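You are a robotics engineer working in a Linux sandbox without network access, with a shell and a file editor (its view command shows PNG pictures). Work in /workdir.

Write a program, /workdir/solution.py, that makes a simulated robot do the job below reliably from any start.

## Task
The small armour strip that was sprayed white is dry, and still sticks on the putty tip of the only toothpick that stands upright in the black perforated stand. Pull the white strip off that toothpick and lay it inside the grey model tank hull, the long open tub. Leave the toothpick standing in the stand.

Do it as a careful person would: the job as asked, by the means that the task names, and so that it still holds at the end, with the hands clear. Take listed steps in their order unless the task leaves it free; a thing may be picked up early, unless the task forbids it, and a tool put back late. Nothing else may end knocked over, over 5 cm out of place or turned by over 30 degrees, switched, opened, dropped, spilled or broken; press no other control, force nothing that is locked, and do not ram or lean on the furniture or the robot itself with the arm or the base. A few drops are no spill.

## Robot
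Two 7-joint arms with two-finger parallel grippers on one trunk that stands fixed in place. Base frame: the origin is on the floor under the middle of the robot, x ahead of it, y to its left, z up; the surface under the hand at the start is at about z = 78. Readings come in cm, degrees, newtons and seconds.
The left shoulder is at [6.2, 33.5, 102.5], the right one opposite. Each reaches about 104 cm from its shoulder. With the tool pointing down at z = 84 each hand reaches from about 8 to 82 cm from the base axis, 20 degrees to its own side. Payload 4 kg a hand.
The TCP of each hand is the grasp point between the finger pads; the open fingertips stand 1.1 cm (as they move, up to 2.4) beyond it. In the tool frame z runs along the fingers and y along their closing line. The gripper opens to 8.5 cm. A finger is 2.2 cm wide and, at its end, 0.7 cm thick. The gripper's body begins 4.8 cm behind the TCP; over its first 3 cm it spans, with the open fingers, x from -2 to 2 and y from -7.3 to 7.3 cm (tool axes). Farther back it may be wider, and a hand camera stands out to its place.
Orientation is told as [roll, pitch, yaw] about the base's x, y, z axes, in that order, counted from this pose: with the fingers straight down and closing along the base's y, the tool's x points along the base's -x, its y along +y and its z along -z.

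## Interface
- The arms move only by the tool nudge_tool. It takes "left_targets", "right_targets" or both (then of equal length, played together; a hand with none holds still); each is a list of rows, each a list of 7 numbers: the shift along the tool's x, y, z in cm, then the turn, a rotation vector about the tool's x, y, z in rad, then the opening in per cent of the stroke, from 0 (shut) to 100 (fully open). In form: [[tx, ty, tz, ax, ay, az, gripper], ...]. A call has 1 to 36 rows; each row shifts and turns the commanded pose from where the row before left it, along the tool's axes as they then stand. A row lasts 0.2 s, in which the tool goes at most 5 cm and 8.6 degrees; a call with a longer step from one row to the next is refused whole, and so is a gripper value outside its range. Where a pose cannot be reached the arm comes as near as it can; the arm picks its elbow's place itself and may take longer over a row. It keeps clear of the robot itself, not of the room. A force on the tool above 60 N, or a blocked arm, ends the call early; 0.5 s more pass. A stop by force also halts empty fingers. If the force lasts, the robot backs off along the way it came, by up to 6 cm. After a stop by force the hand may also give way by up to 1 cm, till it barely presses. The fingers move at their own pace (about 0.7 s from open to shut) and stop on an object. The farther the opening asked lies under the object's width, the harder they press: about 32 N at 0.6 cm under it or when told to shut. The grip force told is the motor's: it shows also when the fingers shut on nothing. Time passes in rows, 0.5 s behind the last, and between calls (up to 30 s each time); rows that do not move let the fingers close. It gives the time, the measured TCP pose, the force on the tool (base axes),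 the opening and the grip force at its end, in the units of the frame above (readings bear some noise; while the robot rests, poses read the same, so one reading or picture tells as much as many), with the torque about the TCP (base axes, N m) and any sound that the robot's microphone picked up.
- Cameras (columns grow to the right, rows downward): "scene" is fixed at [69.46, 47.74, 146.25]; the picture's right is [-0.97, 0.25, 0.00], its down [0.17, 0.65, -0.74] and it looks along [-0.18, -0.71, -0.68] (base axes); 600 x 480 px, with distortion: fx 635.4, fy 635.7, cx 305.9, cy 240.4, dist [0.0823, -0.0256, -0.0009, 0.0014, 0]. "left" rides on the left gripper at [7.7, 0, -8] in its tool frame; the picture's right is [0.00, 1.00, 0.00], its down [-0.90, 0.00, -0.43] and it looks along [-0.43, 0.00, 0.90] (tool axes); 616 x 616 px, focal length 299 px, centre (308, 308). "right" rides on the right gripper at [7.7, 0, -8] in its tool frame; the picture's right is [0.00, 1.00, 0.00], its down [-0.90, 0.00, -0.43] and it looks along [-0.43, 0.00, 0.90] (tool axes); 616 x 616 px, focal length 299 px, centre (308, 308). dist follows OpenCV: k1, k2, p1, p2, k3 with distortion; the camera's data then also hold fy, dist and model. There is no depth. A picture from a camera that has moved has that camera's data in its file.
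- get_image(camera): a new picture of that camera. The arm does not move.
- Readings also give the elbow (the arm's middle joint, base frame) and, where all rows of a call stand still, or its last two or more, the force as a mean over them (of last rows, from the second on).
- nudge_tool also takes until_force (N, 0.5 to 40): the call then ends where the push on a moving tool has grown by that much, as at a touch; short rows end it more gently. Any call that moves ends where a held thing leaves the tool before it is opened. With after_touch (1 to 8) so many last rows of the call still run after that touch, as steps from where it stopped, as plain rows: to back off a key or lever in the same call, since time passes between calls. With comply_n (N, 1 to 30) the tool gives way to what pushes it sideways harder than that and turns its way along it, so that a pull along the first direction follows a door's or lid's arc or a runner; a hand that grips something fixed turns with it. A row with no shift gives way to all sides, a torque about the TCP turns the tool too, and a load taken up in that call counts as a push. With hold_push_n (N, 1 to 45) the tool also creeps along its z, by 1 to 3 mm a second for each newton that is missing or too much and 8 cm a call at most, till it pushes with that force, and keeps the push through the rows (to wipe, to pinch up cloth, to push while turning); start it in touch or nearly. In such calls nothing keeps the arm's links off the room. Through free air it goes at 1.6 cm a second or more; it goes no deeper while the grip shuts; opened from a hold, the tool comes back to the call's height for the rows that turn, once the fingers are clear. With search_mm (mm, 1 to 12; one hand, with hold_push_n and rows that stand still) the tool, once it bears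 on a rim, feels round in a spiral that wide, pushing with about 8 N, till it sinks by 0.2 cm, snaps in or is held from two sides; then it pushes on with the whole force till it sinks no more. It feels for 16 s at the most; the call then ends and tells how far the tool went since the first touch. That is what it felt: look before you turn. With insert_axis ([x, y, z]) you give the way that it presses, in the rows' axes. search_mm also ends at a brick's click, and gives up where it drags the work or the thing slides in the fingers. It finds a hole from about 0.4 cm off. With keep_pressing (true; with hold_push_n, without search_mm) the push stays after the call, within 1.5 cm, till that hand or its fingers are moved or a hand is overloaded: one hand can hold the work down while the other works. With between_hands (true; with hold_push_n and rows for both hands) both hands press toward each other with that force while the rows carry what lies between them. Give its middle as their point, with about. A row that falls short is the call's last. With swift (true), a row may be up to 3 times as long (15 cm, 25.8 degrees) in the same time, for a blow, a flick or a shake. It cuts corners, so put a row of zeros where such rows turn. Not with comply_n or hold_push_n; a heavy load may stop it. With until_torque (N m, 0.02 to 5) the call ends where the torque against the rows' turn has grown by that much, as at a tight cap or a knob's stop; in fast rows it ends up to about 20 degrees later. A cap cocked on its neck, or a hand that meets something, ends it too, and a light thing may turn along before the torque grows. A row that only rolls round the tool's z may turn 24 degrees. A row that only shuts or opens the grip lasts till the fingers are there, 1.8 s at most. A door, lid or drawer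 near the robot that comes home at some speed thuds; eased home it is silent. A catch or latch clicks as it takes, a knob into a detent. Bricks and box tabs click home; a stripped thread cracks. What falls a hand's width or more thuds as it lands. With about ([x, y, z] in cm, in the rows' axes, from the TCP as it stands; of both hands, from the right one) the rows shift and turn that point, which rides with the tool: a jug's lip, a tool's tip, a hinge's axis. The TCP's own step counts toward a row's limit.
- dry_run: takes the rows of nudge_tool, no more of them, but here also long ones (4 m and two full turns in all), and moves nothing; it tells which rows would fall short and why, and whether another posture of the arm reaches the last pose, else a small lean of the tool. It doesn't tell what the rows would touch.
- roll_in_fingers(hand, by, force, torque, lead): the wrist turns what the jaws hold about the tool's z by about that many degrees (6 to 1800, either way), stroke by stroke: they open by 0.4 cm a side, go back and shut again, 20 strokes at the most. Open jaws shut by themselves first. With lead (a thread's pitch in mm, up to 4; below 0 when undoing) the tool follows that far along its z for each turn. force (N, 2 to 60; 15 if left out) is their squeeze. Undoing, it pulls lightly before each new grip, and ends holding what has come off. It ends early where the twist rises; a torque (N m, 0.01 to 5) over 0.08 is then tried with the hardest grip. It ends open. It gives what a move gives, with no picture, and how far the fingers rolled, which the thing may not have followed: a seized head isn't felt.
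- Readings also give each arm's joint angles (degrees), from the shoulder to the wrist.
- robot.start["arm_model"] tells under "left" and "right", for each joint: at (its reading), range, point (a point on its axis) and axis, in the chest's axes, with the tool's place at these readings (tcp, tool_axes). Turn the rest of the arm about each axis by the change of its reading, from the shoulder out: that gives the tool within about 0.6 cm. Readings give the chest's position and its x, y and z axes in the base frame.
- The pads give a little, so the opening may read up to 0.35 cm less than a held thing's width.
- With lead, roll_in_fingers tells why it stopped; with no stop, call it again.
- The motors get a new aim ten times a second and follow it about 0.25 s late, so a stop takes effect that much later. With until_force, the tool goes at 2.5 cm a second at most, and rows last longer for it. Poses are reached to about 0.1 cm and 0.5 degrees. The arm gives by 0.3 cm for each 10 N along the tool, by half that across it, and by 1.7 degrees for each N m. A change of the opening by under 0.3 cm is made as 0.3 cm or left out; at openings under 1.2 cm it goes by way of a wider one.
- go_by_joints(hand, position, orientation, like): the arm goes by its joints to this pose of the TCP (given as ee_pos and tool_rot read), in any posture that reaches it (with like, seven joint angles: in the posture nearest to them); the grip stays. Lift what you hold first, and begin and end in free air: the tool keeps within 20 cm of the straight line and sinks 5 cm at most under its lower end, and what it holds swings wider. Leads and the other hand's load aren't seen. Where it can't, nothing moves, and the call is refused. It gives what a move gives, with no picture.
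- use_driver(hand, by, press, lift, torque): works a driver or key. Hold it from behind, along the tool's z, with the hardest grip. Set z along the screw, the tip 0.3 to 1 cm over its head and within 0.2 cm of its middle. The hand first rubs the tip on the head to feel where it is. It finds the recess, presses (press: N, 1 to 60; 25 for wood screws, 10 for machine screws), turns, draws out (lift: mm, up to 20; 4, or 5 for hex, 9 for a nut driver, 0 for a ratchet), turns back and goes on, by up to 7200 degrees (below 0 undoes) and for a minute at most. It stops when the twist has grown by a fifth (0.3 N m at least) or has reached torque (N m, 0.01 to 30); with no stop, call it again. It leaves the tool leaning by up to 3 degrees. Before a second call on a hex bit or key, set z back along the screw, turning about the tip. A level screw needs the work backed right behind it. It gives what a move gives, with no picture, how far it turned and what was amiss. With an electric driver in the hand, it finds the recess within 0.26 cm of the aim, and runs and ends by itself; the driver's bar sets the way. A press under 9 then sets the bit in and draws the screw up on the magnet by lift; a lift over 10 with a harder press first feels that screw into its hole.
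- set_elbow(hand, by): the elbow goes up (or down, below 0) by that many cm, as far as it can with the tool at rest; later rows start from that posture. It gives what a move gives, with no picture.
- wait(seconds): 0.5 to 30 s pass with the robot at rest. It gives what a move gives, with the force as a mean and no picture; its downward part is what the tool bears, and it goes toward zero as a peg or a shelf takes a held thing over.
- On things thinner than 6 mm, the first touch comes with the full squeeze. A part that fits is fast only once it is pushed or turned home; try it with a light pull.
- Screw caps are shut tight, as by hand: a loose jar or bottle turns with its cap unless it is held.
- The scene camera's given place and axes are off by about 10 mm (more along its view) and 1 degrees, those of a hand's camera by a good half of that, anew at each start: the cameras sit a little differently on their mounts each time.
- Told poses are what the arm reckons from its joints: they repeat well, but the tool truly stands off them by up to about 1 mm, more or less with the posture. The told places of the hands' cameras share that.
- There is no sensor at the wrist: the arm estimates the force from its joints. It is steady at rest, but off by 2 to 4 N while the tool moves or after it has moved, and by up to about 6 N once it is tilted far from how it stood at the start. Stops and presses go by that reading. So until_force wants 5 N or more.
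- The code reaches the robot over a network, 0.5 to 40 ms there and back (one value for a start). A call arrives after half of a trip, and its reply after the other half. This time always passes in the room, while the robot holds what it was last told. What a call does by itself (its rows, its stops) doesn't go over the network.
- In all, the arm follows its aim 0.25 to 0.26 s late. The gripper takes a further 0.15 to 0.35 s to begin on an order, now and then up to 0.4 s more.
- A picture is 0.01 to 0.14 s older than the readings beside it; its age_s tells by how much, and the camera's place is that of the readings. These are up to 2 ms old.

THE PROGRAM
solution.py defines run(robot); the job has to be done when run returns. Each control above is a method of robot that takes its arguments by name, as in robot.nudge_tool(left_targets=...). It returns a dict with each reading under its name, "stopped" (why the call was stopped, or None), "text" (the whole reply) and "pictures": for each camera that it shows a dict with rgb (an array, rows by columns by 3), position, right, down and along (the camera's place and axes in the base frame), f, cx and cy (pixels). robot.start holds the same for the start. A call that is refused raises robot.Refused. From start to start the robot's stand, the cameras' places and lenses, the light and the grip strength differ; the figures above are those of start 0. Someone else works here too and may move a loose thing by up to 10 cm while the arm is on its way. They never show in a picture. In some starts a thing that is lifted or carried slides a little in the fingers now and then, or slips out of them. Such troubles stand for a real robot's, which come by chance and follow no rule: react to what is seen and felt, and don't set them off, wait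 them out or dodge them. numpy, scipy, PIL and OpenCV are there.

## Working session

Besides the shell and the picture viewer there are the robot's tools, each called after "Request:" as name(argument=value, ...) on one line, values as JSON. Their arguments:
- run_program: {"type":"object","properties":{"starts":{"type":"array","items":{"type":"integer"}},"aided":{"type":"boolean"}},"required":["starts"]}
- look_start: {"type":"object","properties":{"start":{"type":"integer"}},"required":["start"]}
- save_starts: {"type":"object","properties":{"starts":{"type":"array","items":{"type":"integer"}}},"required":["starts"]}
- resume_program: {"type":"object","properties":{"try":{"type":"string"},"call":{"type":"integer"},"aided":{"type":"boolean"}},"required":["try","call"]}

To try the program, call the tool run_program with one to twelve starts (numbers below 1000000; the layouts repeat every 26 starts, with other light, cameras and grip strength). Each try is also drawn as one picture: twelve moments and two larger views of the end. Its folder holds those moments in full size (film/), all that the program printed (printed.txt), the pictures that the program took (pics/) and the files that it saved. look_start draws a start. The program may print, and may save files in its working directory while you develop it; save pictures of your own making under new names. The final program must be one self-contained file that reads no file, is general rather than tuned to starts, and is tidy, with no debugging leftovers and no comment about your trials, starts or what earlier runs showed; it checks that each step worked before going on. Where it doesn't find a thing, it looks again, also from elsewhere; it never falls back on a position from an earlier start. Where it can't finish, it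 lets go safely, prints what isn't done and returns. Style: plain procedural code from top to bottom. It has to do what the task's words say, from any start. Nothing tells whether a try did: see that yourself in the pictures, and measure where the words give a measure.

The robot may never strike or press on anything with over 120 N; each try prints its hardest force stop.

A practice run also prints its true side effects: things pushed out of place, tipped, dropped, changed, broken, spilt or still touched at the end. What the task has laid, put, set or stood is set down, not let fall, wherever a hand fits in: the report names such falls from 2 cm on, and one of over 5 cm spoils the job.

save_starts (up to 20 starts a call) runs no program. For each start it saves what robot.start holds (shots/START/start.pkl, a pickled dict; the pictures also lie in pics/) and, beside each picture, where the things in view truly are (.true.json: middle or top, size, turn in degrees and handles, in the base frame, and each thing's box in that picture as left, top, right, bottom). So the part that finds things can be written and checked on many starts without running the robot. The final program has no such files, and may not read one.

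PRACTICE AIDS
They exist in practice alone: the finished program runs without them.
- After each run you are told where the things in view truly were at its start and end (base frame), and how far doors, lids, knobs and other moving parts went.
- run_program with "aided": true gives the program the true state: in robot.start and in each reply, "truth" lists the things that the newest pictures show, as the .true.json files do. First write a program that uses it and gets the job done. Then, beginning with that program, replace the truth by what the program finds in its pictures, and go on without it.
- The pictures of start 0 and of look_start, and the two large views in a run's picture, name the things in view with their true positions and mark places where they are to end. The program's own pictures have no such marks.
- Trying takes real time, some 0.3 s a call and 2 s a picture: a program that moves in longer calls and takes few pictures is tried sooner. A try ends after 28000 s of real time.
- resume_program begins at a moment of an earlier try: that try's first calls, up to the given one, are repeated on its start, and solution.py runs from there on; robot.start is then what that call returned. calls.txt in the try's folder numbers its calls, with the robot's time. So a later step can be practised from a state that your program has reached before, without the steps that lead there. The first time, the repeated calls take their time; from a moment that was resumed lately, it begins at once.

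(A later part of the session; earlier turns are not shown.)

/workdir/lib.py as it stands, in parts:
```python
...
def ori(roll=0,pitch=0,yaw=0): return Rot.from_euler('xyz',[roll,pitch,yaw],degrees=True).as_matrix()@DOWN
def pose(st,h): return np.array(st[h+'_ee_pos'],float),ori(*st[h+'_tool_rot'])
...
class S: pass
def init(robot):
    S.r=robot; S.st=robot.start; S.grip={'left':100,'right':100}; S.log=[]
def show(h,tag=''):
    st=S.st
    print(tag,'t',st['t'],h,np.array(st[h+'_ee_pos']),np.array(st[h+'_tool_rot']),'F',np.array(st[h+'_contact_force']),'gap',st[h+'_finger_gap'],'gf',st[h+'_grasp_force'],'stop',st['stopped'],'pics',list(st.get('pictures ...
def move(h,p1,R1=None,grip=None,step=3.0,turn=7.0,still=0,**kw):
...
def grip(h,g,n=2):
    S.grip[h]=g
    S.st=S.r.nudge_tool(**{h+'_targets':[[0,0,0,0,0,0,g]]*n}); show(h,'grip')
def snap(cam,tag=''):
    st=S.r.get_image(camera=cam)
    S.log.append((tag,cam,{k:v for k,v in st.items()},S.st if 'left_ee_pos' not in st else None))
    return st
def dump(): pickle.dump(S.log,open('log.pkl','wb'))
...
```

View /workdir/m1.png

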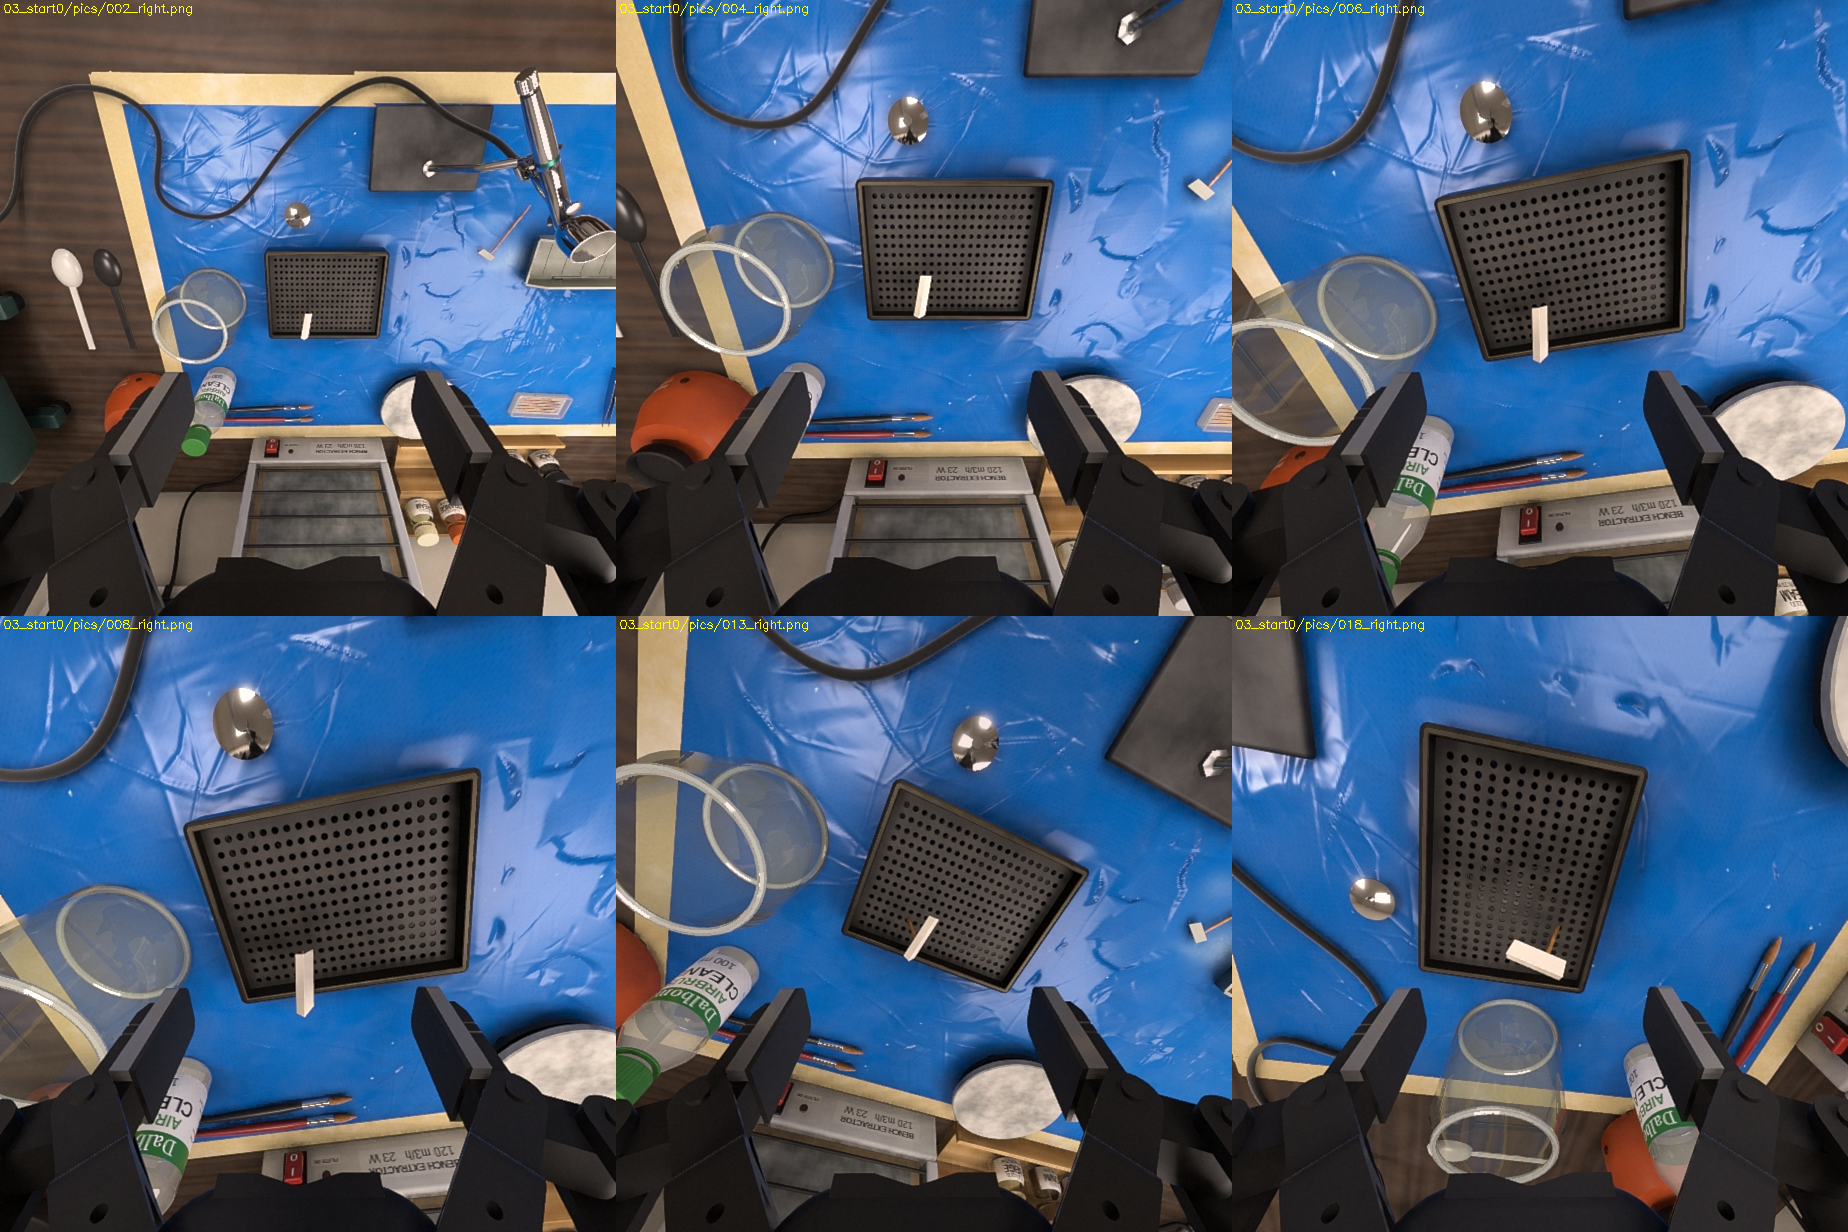

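View /workdir/runs/003_start0/film.png

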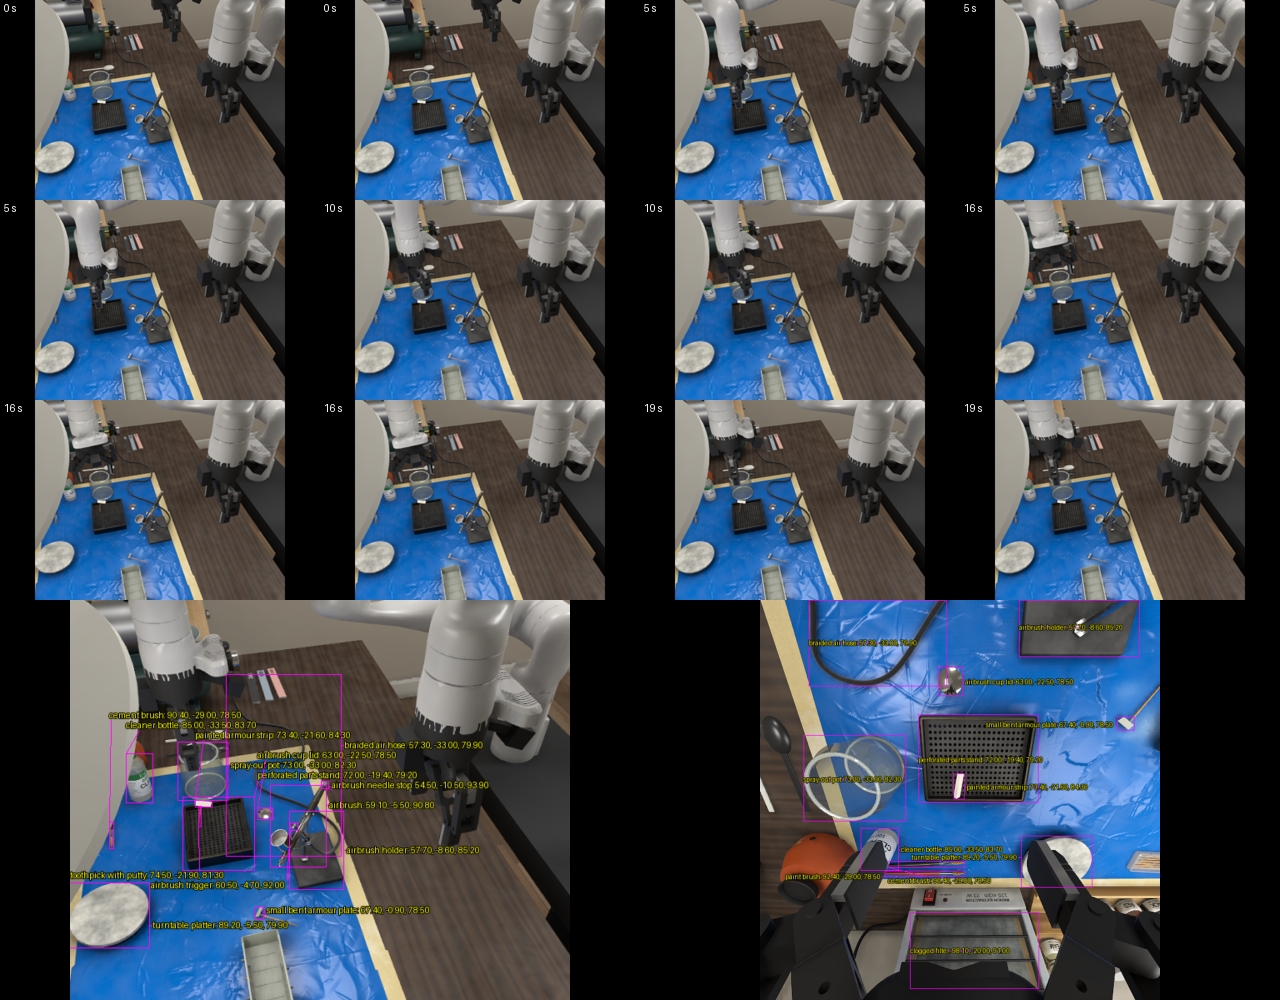

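```bash
cd /workdir; python3 -c "
import cv2,numpy as np
o=[]
for f,(x,y) in (('008_right',(305,368)),('013_right',(305,322)),('018_right',(305,340)),('006_right',(308,333))):
    im=cv2.imread(f'runs/003_start0/pics/{f}.png')[y-50:y+50,x-50:x+50]
    o.append(cv2.resize(im,None,fx=6,fy=6,interpolation=cv2.INTER_CUBIC))
cv2.imwrite('m1.png',np.vstack([np.hstack(o[:2]),np.hstack(o[2:])]))
"; head -c 3000 runs/003_start0/printed.txt
```

```text
[{'name': 'toothpick with putty', 'centre': [74.5, -21.9, 81.3], 'size': [0.3, 0.3, 6.6], 'yaw': -10.0, 'tilt': 12, 'foot_top_z': [78.1, 84.6]}, {'name': 'airbrush needle stop', 'centre': [54.5, -10.5, 93.9], 'moves': 'turns', 'axis': [0.64, 0.67, -0.36], 'pivot': [54.5, -10.5, 93.9], 'now': 0.0, 'shut_open': [0.0, 270.0]}, {'name': 'airbrush trigger', 'centre': [60.5, -4.7, 92.0], 'handles': [[60.7, -4.6, 92.4]], 'moves': 'turns', 'axis': [0.64, -0.73, -0.23], 'pivot': [59.9, -4.8, 90.6], 'now': -0.0, 'shut_open': [0.0, 22.0]}, {'name': 'airbrush', 'centre': [59.1, -5.5, 90.8], 'size': [13.7, 2.7, 7.3], 'yaw': -134.0, 'tilt': 26, 'foot_top_z': [84.7, 96.9]}, {'name': 'braided air hose', 'centre': [57.3, -33.0, 79.9], 'corners': [[64.5, -59.4, 88.0], [58.1, -5.2, 87.2], [56.0, -6.2, 83.2], [64.5, -59.4, 88.0]], 'top_z': 88.0}, {'name': 'model stowage box', 'centre': [56.0, 20.0, 79.0], 'size': [4.4, 3.0, 1.8], 'yaw': -80.0, 'tilt': 0, 'foot_top_z': [78.1, 79.9]}, {'name': 'airbrush cup lid', 'centre': [63.0, -22.5, 78.5], 'size': [2.8, 2.8, 0.9], 'yaw': -90.0, 'tilt': 0, 'foot_top_z': [78.1, 79.0]}, {'name': 'airbrush holder', 'centre': [57.7, -8.6, 85.2], 'size': [12.9, 9.4, 14.3], 'yaw': -90.0, 'tilt': 0, 'foot_top_z': [78.1, 92.3]}, {'name': 'toothpick with putty', 'centre': [64.9, 1.1, 78.3], 'size': [0.3, 0.3, 6.6], 'yaw': 59.0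, 'tilt': 86, 'foot_top_z': [77.9, 78.6]}, {'name': 'long side armour plate', 'centre': [55.3, 26.9, 78.2], 'size': [6.7, 0.2, 2.4], 'yaw': -84.0, 'tilt': 90, 'foot_top_z': [78.1, 78.3]}, {'name': 'painted armour strip', 'centre': [73.4, -21.6, 84.3], 'size': [2.8, 0.8, 0.8], 'yaw': -10.0, 'tilt': 12, 'foot_top_z': [83.6, 85.0]}, {'name': 'model tank hull', 'centre': [68.0, 12.4, 79.6], 'size': [17.6, 5.4, 3.0], 'yaw': -90.0, 'tilt': 0, 'foot_top_z': [78.1, 81.1]}, {'name': 'mixing cup', 'centre': [64.0, 23.5, 80.0], 'size': [4.0, 3.9, 3.8], 'yaw': -90.0, 'tilt': 0, 'foot_top_z': [78.1, 81.9]}, {'name': 'small bent armour plate', 'centre': [67.4, -0.9, 78.5], 'size': [2.0, 0.8, 0.6], 'yaw': 59.0, 'tilt': 86, 'foot_top_z': [78.1, 78.9]}, {'name': 'spray-out pot', 'centre': [73.0, -33.0, 82.3], 'size': [8.4, 8.4, 8.4], 'yaw': -90.0, 'tilt': 0, 'foot_top_z': [78.1, 86.5]}, {'name': 'perforated parts stand', 'centre': [72.0, -19.4, 79.2], 'size': [13.7, 10.9, 2.2], 'yaw': -90.0, 'tilt': 0, 'foot_top_z': [78.1, 80.3]}]
move t 1.8 right [ 66.03 -21.57 104.01] [0.  0.3 0.2] F [-1.   2.   0.3] gap 8.51 gf 0.0 stop None pics []
t: 1.8
left_ee_pos: [45.35, 7.2, 102.8]
left_tool_rot: [0.1, 0.0, -0.1]
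left_contact_force: [0.1, 1.5, 0.8]
left_torque: [-0.16, 0.03, -0.1]
left_finger_gap: 8.51
left_grasp_force: 0.0
left_joint angles: [21.5, 24.4, -17.9, 80.0, 7.5, 76.8, 140.5]
left_elbow: [22.19, 27.22, 140.9]
right_ee_pos: [66.03, -21.57, 104.01]
right_tool_rot: [0.0, 0.3, 0.2]
right_contact_force: [-1.0, 2.0, 0.3]
right_torque: [-0.14, -0.19, -0.04]
right_finger_gap: 8.51
right_grasp_force: 0.0
right_joint angles: [-3.5, 52.4, -53.
```

View /workdir/m1.png

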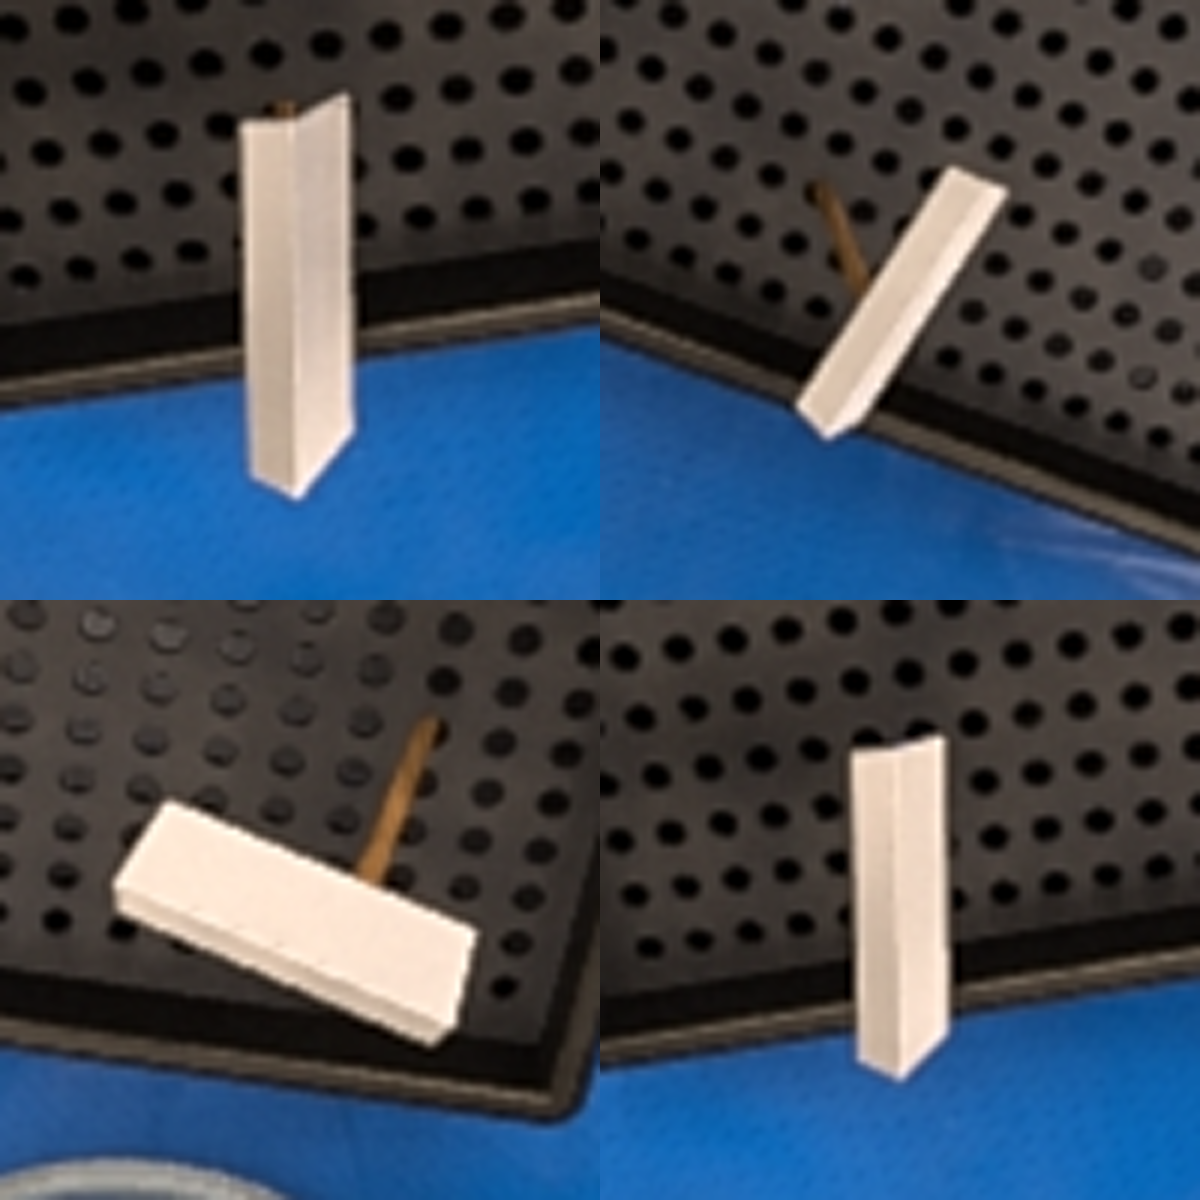

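```bash
cd /workdir; cat >> lib.py <<'E'
def tr(tag=''):
    for t in S.st.get('truth',[]):
        if t['name'] in ('painted armour strip','perforated parts stand') or (t['name'].startswith('toothpick') and t['centre'][1]<-8):
            print('   ',tag,t['name'][:9],t['centre'],t['yaw'],t['tilt'],t['foot_top_z'])
def look(cam,tag=''):
    st=snap(cam,tag); S.st['truth']=st.get('truth',[]); tr(tag); return st
E
cat > e2.py <<'E'
def run(robot):
    init(robot)
    c=np.array([73.4,-21.6,84.3])
    R=ori(0,-12,-10); up=-R[:,2]; print(up)
    move('right',[66,-21.6,100],ori(),grip=35)
    move('right',c+up*6,R); look('right')
    move('right',c+up*1.6,R,step=1,still=2); look('right')
    grip('right',20); look('right')
    grip('right',0,5); look('right'); print(S.st['text'])
    for k in range(6):
        p,_=pose(S.st,'right')
        move('right',p+up*0.3,R,step=0.15,still=2); look('right')
        print([l for l in S.st['text'].split('\n') if 'sound' in l or 'hear' in l])
    move('right',c+up*10,R,step=1); look('right'); look('scene')
    dump()
E
cat lib.py e2.py > solution.py
```

```text
(no output)
```

Request:
run_program(starts=[0], aided=true)

```text
start 0: the program ran to its end; ended at 20 s after 24 calls; force stops 0; side effects: stick is still touched; strip is still touched; picture: runs/004_start0/film.png
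truly, at the start (base frame, cm): toothpick with putty middle [74.5, -21.9, 81.3], turned -10.0 degrees; airbrush needle stop middle [54.5, -10.5, 93.9], turned to 0.0 degrees (shut 0.0, open 270.0); airbrush trigger middle [60.5, -4.7, 92.0], turned to -0.0 degrees (shut 0.0, open 22.0); airbrush middle [59.1, -5.5, 90.8], turned -134.0 degrees; braided air hose middle [57.3, -33.0, 79.9]; model stowage box middle [56.0, 20.0, 79.0], turned -80.0 degrees; airbrush cup lid middle [63.0, -22.5, 78.5], turned -90.0 degrees; airbrush holder middle [57.7, -8.6, 85.2], turned -90.0 degrees; toothpick with putty middle [64.9, 1.1, 78.3], turned 59.0 degrees; long side armour plate middle [55.3, 26.9, 78.2], turned -84.0 degrees; painted armour strip middle [73.4, -21.6, 84.3], turned -10.0 degrees; model tank hull middle [68.0, 12.4, 79.6], turned -90.0 degrees; mixing cup middle [64.0, 23.5, 80.0], turned -90.0 degrees; small bent armour plate middle [67.4, -0.9, 78.5], turned 59.0 degrees; spray-out pot middle [73.0, -33.0, 82.3], turned -90.0 degrees; perforated parts stand middle [72.0, -19.4, 79.2], turned -90.0 degrees
truly, at the end (base frame, cm): toothpick with putty middle [72.6, -22.0, 89.6], turned -10.0 degrees; painted armour strip middle [71.7, -21.3, 92.6], turned -10.0 degrees; perforated parts stand middle [71.9, -19.9, 79.2], turned -94.0 degrees; spray-out pot middle [73.0, -33.0, 82.3], turned -90.0 degrees; airbrush cup lid middle [63.0, -22.5, 78.5], turned -90.0 degrees; airbrush trigger middle [60.5, -4.7, 92.0], turned to -0.0 degrees (shut 0.0, open 22.0); airbrush needle stop middle [54.5, -10.5, 93.9], turned to 0.0 degrees (shut 0.0, open 270.0); airbrush middle [59.1, -5.5, 90.8], turned -134.0 degrees; cleaner bottle middle [85.0, -33.5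, 83.7], turned -82.0 degrees; braided air hose middle [57.3, -33.0, 79.9]; airbrush holder middle [57.7, -8.6, 85.2], turned -90.0 degrees; cement brush middle [90.4, -29.0, 78.5], turned 93.0 degrees; small bent armour plate middle [67.4, -0.9, 78.5], turned 59.0 degrees; clogged filter middle [98.1, -20.0, 91.0], turned -90.0 degrees; paint brush middle [92.4, -29.0, 78.5], turned 90.0 degrees; turntable platter middle [89.2, -5.5, 79.9], turned to 0.0 degrees (shut 0.0, open 360.0)
truly, parts that move: airbrush needle stop turns from 0 (shut) to 270 (open) degrees: 0 at the start, 0 to 0 on the way, 0 at the end; airbrush trigger turns from 0 (shut) to 22 (open) degrees: -0 at the start, -0 to -0 on the way, -0 at the end; turntable platter turns from 0 (shut) to 360 (open) degrees: 0 at the start, 0 to 0 on the way, 0 at the end

right_finger_gap: 0.37
right_grasp_force: 27.8
right_joint angles: [-6.7, 59.7, -46.7, 60.5, 50.2, 65.9, 132.3]
right_elbow: [41.81, -38.0, 124.1]
right joints allow a turn about the tool's z of: [360.0, -50.0]
chest position: [0.0, -0.0, 102.48]
chest axes: [[1.0, 0.0, 0.0], [0.0, 1.0, 0.0], [0.0, 0.0, 1.0]]
heard: pop
move t 10.5 right [ 73.04 -21.48  86.23] [  0.  -11.8 -10.1] F [1.1 0.9 1.5] gap 0.37 gf 27.7 stop None pics []
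     toothpick [74.2, -22.3, 81.7] -11.0 14 [78.5, 85.0]
     painted a [73.4, -21.6, 84.7] -10.0 32 [83.9, 85.5]
     perforate [71.9, -19.9, 79.2] -94.0 0 [78.1, 80.3]
[]
move t 12.0 right [ 73.03 -21.47  86.5 ] [  0.  -11.8  -9.6] F [0.4 0.4 0.9] gap 0.37 gf 28.1 stop None pics []
     toothpick [74.2, -22.3, 82.0] -10.0 14 [78.7, 85.3]
     painted a [73.4, -21.6, 85.0] -10.0 32 [84.2, 85.8]
     perforate [71.9, -19.9, 79.2] -94.0 0 [78.1, 80.3]
[]
move t 13.5 right [ 72.92 -21.44  86.74] [  0.  -12.3 -10.1] F [ 0.1  0.4 -0.4] gap 0.37 gf 27.4 stop None pics []
     toothpick [74.2, -22.2, 82.2] -11.0 14 [79.0, 85.5]
     painted a [73.3, -21.6, 85.2] -10.0 32 [84.4, 86.0]
     perforate [71.9, -19.9, 79.2] -94.0 0 [78.1, 80.3]
[]
move t 15.1 right [ 72.85 -21.47  87.08] [  0.  -11.8 -10.1] F [ 0.2 -0.3 -0.3] gap 0.37 gf 27.7 stop None pics []
     toothpick [74.0, -22.3, 82.6] -11.0 14 [79.3, 85.9]
     painted a [73.2, -21.6, 85.6] -10.0 32 [84.7, 86.4]
     perforate [71.9, -19.9, 79.2] -94.0 0 [78.1, 80.3]
[]
move t 16.6 right [ 72.84 -21.46  87.33] [  0.  -11.8 -10.1] F [ 0.5 -0.1 -1. ] gap 0.37 gf 27.8 stop None pics []
     toothpick [74.0, -22.3, 82.8] -11.0 14 [79.6, 86.1]
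     painted a [73.2, -21.6, 85.8] -10.0 32 [85.0, 86.6]
     perforate [71.9, -19.9, 79.2] -94.0 0 [78.1, 80.3]
[]
move t 18.1 right [ 72.76 -21.47  87.66] [  0.  -12.3 -10.1] F [-0.1  0.  -0.2] gap 0.37 gf 27.8 stop None pics []
     toothpick [74.0, -22.3, 83.2] -11.0 14 [79.9, 86.4]
     painted a [73.1, -21.6, 86.1] -10.0 32 [85.3, 87.0]
     perforate [71.9, -19.9, 79.2] -94.0 0 [78.1, 80.3]
[]
move t 20.0 right [ 71.35 -21.21  94.1 ] [  0.1 -11.9  -9.6] F [-0.1  1.4  2.2] gap 0.37 gf 27.8 stop None pics []
     toothpick [72.6, -22.0, 89.6] -10.0 14 [86.3, 92.9]
     painted a [71.7, -21.3, 92.6] -10.0 32 [91.7, 93.4]
     perforate [71.9, -19.9, 79.2] -94.0 0 [78.1, 80.3]
     toothpick [72.6, -22.0, 89.6] -10.0 14 [86.3, 92.9]
     painted a [71.7, -21.3, 92.6] -10.0 32 [91.7, 93.4]
     perforate [71.9, -19.9, 79.2] -94.0 0 [78.1, 80.3]
```

```bash
cd /workdir; head -40 runs/004_start0/printed.txt | grep -v '^left\|^chest'; cat runs/004_start0/calls.txt | head -12; cat > zoom.py <<'E'
import sys,glob,cv2,numpy as np
def zoom(files,out,cx=305,cy=380,r=75,s=3,cols=4):
    o=[]
    for f in files:
        im=cv2.imread(f)[max(0,cy-r):cy+r,max(0,cx-r):cx+r]
        im=cv2.resize(im,None,fx=s,fy=s,interpolation=cv2.INTER_CUBIC)
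        cv2.putText(im,f.split('/')[1][-10:]+' '+f.split('/')[-1],(3,14),0,0.5,(0,255,255),1); o.append(im)
    while len(o)%cols: o.append(o[0]*0)
    cv2.imwrite(out,np.vstack([np.hstack(o[i:i+cols]) for i in range(0,len(o),cols)]))
E
python3 -c "
from zoom import *
f=sorted(glob.glob('runs/004_start0/pics/*right.png'))[1:]
zoom(f[:5]+f[-1:],'m1.png',cols=3,s=4)"
```

```text
[-0.2   0.04  0.98]
move t 1.9 right [ 66.05 -21.61  99.96] [0.1 0.4 0.2] F [-1.4  2.3  1.2] gap 2.92 gf 0.0 stop None pics []
move t 3.4 right [ 72.19 -21.42  90.25] [  0.  -12.3 -10.2] F [0.7 1.7 0.2] gap 2.92 gf 0.1 stop None pics []
     toothpick [74.5, -21.9, 81.3] -10.0 12 [78.1, 84.6]
     painted a [73.4, -21.6, 84.3] -10.0 12 [83.6, 85.0]
     perforate [72.0, -19.4, 79.2] -90.0 0 [78.1, 80.3]
move t 5.3 right [ 73.09 -21.54  85.86] [  0.  -12.3 -10.1] F [0.3 0.8 0.9] gap 2.92 gf 0.1 stop None pics []
     toothpick [74.5, -21.9, 81.3] -10.0 12 [78.1, 84.6]
     painted a [73.4, -21.6, 84.3] -10.0 12 [83.6, 85.0]
     perforate [72.0, -19.4, 79.2] -90.0 0 [78.1, 80.3]
grip t 6.6 right [ 73.09 -21.53  85.87] [  0.  -12.3 -10.1] F [0.5 0.8 0.9] gap 1.7 gf 0.0 stop None pics []
     toothpick [74.5, -21.9, 81.3] -10.0 12 [78.1, 84.6]
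     painted a [73.4, -21.6, 84.3] -10.0 12 [83.6, 85.0]
     perforate [72.0, -19.4, 79.2] -90.0 0 [78.1, 80.3]
grip t 9.0 right [ 73.09 -21.54  85.87] [  0.  -12.3 -10.1] F [0.3 0.5 0.8] gap 0.37 gf 27.8 stop None pics []
     toothpick [74.3, -22.4, 81.4] -6.0 15 [78.2, 84.7]
     painted a [73.4, -21.7, 84.3] -10.0 32 [83.5, 85.2]
     perforate [71.8, -20.0, 79.2] -94.0 0 [78.1, 80.3]
t: 9.0
right_ee_pos: [73.09, -21.54, 85.87]
right_tool_rot: [0.0, -12.3, -10.1]
right_contact_force: [0.3, 0.5, 0.8]
right_mean force: [0.36, 0.67, 0.81]
right_torque: [0.04, 0.01, 0.06]
right_finger_gap: 0.37
right_grasp_force: 27.8
right_joint angles: [-6.7, 59.7, -46.7, 60.5, 50.2, 65.9, 132.3]
right_elbow: [41.81, -38.0, 124.1]
right joints allow a turn about the tool's z of: [360.0, -50.0]
1 1.9 s nudge_tool
2 3.4 s nudge_tool
3 3.4 s get_image
4 5.3 s nudge_tool
5 5.3 s get_image
6 6.6 s nudge_tool
7 6.7 s get_image
8 9.0 s nudge_tool
9 9.0 s get_image
10 10.5 s nudge_tool
11 10.5 s get_image
12 12.0 s nudge_tool
```

View /workdir/m1.png

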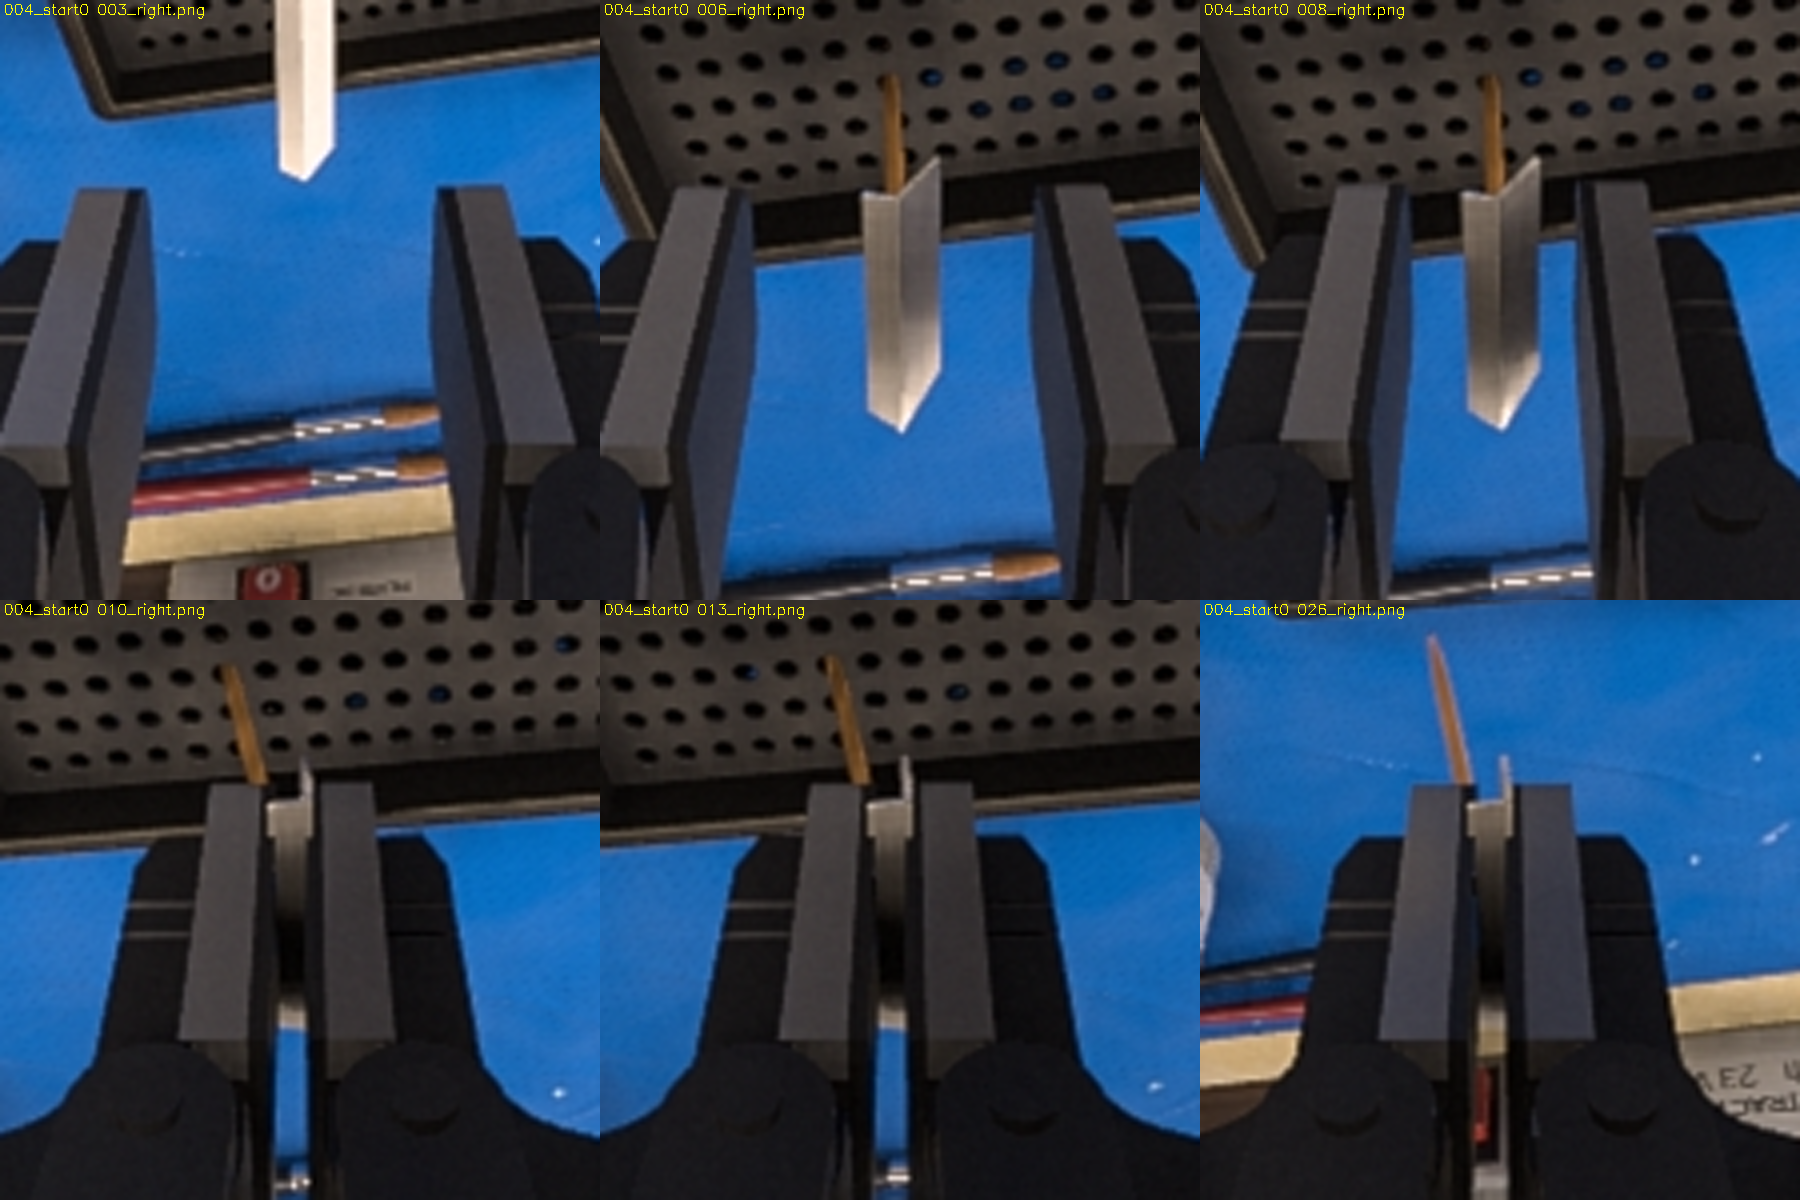

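```bash
cd /workdir; python3 - <<'E'
import re
s=open('lib.py').read()
s=s.replace("'pics',list(st.get('pictures',{})))","[l for l in st['text'].split('\\n') if 'heard' in l or 'left the' in l])")
open('lib.py','w').write(s)
E
cat > e3.py <<'E'
def run(robot):
    init(robot)
    c=np.array([73.4,-21.6,84.3])
    R=ori(0,-12,-10); up=-R[:,2]
    R=R@Rot.from_euler('z',90,degrees=True).as_matrix()
    move('right',[70,-21.6,100],ori(),grip=55)
    move('right',c+up*6,R); look('right')
    move('right',c+up*1.6,R,step=1,still=2); look('right')
    grip('right',40); look('right')
    grip('right',29,5); look('right')
    for k in range(4):
        p,_=pose(S.st,'right')
        move('right',p+up*0.3,R,step=0.15,still=2); look('right')
    move('right',c+up*10,R,step=1); look('right'); look('scene')
    dump()
E
cat lib.py e3.py > solution.py
```

```text
(no output)
```

Request:
run_program(starts=[0], aided=true)

```text
start 0: the program ran to its end; ended at 19 s after 20 calls; force stops 0; side effects: stick was pushed out of place; strip is still touched; picture: runs/005_start0/film.png
truly, at the start (base frame, cm): toothpick with putty middle [74.5, -21.9, 81.3], turned -10.0 degrees; airbrush needle stop middle [54.5, -10.5, 93.9], turned to 0.0 degrees (shut 0.0, open 270.0); airbrush trigger middle [60.5, -4.7, 92.0], turned to -0.0 degrees (shut 0.0, open 22.0); airbrush middle [59.1, -5.5, 90.8], turned -134.0 degrees; braided air hose middle [57.3, -33.0, 79.9]; model stowage box middle [56.0, 20.0, 79.0], turned -80.0 degrees; airbrush cup lid middle [63.0, -22.5, 78.5], turned -90.0 degrees; airbrush holder middle [57.7, -8.6, 85.2], turned -90.0 degrees; toothpick with putty middle [64.9, 1.1, 78.3], turned 59.0 degrees; long side armour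 plate middle [55.3, 26.9, 78.2], turned -84.0 degrees; painted armour strip middle [73.4, -21.6, 84.3], turned -10.0 degrees; model tank hull middle [68.0, 12.4, 79.6], turned -90.0 degrees; mixing cup middle [64.0, 23.5, 80.0], turned -90.0 degrees; small bent armour plate middle [67.4, -0.9, 78.5], turned 59.0 degrees; spray-out pot middle [73.0, -33.0, 82.3], turned -90.0 degrees; perforated parts stand middle [72.0, -19.4, 79.2], turned -90.0 degrees
truly, at the end (base frame, cm): toothpick with putty middle [72.7, -21.6, 89.5], turned -10.0 degrees; painted armour strip middle [71.8, -21.2, 92.5], turned -10.0 degrees; perforated parts stand middle [72.0, -19.4, 79.2], turned -90.0 degrees; spray-out pot middle [73.0, -33.0, 82.3], turned -90.0 degrees; airbrush cup lid middle [63.0, -22.5, 78.5], turned -90.0 degrees; cleaner bottle cap middle [85.0, -33.5, 88.9], turned -82.0 degrees; airbrush trigger middle [60.5, -4.7, 92.0], turned to -0.0 degrees (shut 0.0, open 22.0); airbrush needle stop middle [54.5, -10.5, 93.9], turned to 0.0 degrees (shut 0.0, open 270.0); airbrush middle [59.1, -5.5, 90.8], turned -134.0 degrees; cleaner bottle middle [85.0, -33.5, 83.7], turned -82.0 degrees; braided air hose middle [57.3, -33.0, 79.9]; airbrush holder middle [57.7, -8.6, 85.2], turned -90.0 degrees; cement brush middle [90.4, -29.0, 78.5], turned 93.0 degrees; small bent armour plate middle [67.4, -0.9, 78.5], turned 59.0 degrees; clogged filter middle [98.1, -20.0, 91.0], turned -90.0 degrees; paint brush middle [92.4, -29.0, 78.5], turned 90.0 degrees
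truly, parts that move: airbrush needle stop turns from 0 (shut) to 270 (open) degrees: 0 at the start, 0 to 0 on the way, 0 at the end; airbrush trigger turns from 0 (shut) to 22 (open) degrees: -0 at the start, -0 to -0 on the way, -0 at the end; turntable platter turns from 0 (shut) to 360 (open) degrees: 0 at the start, 0 to 0 on the way, 0 at the end
 84.3] -10.0 12 [83.6, 85.0]
     perforate [72.0, -19.4, 79.2] -90.0 0 [78.1, 80.3]
move t 7.7 right [ 73.06 -21.48  85.83] [  11.9    0.  -100. ] F [0.6 1.1 2.6] gap 4.74 gf 0.0 stop None []
     toothpick [74.5, -21.9, 81.3] -10.0 12 [78.1, 84.6]
     painted a [73.4, -21.6, 84.3] -10.0 12 [83.6, 85.0]
     perforate [72.0, -19.4, 79.2] -90.0 0 [78.1, 80.3]
grip t 9.1 right [ 73.06 -21.48  85.83] [  11.9    0.  -100. ] F [0.7 1.  2.6] gap 3.44 gf 0.0 stop None []
     toothpick [74.5, -21.9, 81.3] -10.0 12 [78.1, 84.6]
     painted a [73.4, -21.6, 84.3] -10.0 12 [83.6, 85.0]
     perforate [72.0, -19.4, 79.2] -90.0 0 [78.1, 80.3]
grip t 11.2 right [ 73.06 -21.48  85.83] [  11.9    0.  -100. ] F [0.7 1.  2.6] gap 2.77 gf 17.3 stop None []
     toothpick [74.5, -21.9, 81.3] -10.0 12 [78.0, 84.6]
     painted a [73.5, -21.6, 84.3] -10.0 12 [83.6, 85.0]
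     perforate [72.0, -19.4, 79.2] -90.0 0 [78.1, 80.3]
move t 12.7 right [ 73.06 -21.45  86.09] [  12.4    0.  -100. ] F [0.  1.  1.8] gap 2.77 gf 18.4 stop None []
     toothpick [74.5, -21.9, 81.6] -10.0 12 [78.3, 84.9]
     painted a [73.5, -21.6, 84.6] -10.0 12 [83.8, 85.3]
     perforate [72.0, -19.4, 79.2] -90.0 0 [78.1, 80.3]
move t 14.2 right [ 72.96 -21.47  86.4 ] [  11.9    0.  -100. ] F [ 0.2  1.2 -0.1] gap 2.77 gf 17.8 stop None []
     toothpick [74.4, -21.9, 81.9] -10.0 12 [78.6, 85.2]
     painted a [73.4, -21.6, 84.9] -10.0 12 [84.2, 85.6]
     perforate [72.0, -19.4, 79.2] -90.0 0 [78.1, 80.3]
move t 15.8 right [ 72.98 -21.47  86.74] [  11.9    0.  -100. ] F [ 0.2  2.  -0.2] gap 2.77 gf 17.6 stop None []
     toothpick [74.4, -21.9, 82.2] -10.0 12 [79.0, 85.5]
     painted a [73.4, -21.6, 85.2] -10.0 12 [84.5, 85.9]
     perforate [72.0, -19.4, 79.2] -90.0 0 [78.1, 80.3]
move t 17.3 right [ 72.87 -21.47  87.01] [  11.9    0.  -100. ] F [ 0.7  1.7 -0.4] gap 2.77 gf 17.2 stop None []
     toothpick [74.3, -21.9, 82.5] -10.0 12 [79.2, 85.8]
     painted a [73.3, -21.6, 85.5] -10.0 12 [84.8, 86.2]
     perforate [72.0, -19.4, 79.2] -90.0 0 [78.1, 80.3]
move t 19.4 right [ 71.32 -21.1   94.06] [  11.9    0.  -100. ] F [0.6 0.9 2.5] gap 2.77 gf 17.3 stop None []
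     toothpick [72.7, -21.5, 89.5] -10.0 12 [86.3, 92.8]
     painted a [71.8, -21.2, 92.5] -10.0 12 [91.8, 93.2]
     perforate [72.0, -19.4, 79.2] -90.0 0 [78.1, 80.3]
     toothpick [72.7, -21.6, 89.5] -10.0 12 [86.3, 92.8]
     painted a [71.8, -21.2, 92.5] -10.0 12 [91.8, 93.2]
     perforate [72.0, -19.4, 79.2] -90.0 0 [78.1, 80.3]
```

```bash
cd /workdir; python3 -c "
from zoom import *
f=sorted(glob.glob('runs/005_start0/pics/*right.png'))[1:]
zoom(f[:4]+f[-2:],'m1.png',cy=340,r=100,cols=3,s=3)"; cat runs/005_start0/calls.txt | head -12
```

```text
1 2.3 s nudge_tool
2 5.8 s nudge_tool
3 5.8 s get_image
4 7.7 s nudge_tool
5 7.7 s get_image
6 9.1 s nudge_tool
7 9.1 s get_image
8 11.2 s nudge_tool
9 11.2 s get_image
10 12.7 s nudge_tool
11 12.7 s get_image
12 14.2 s nudge_tool
```

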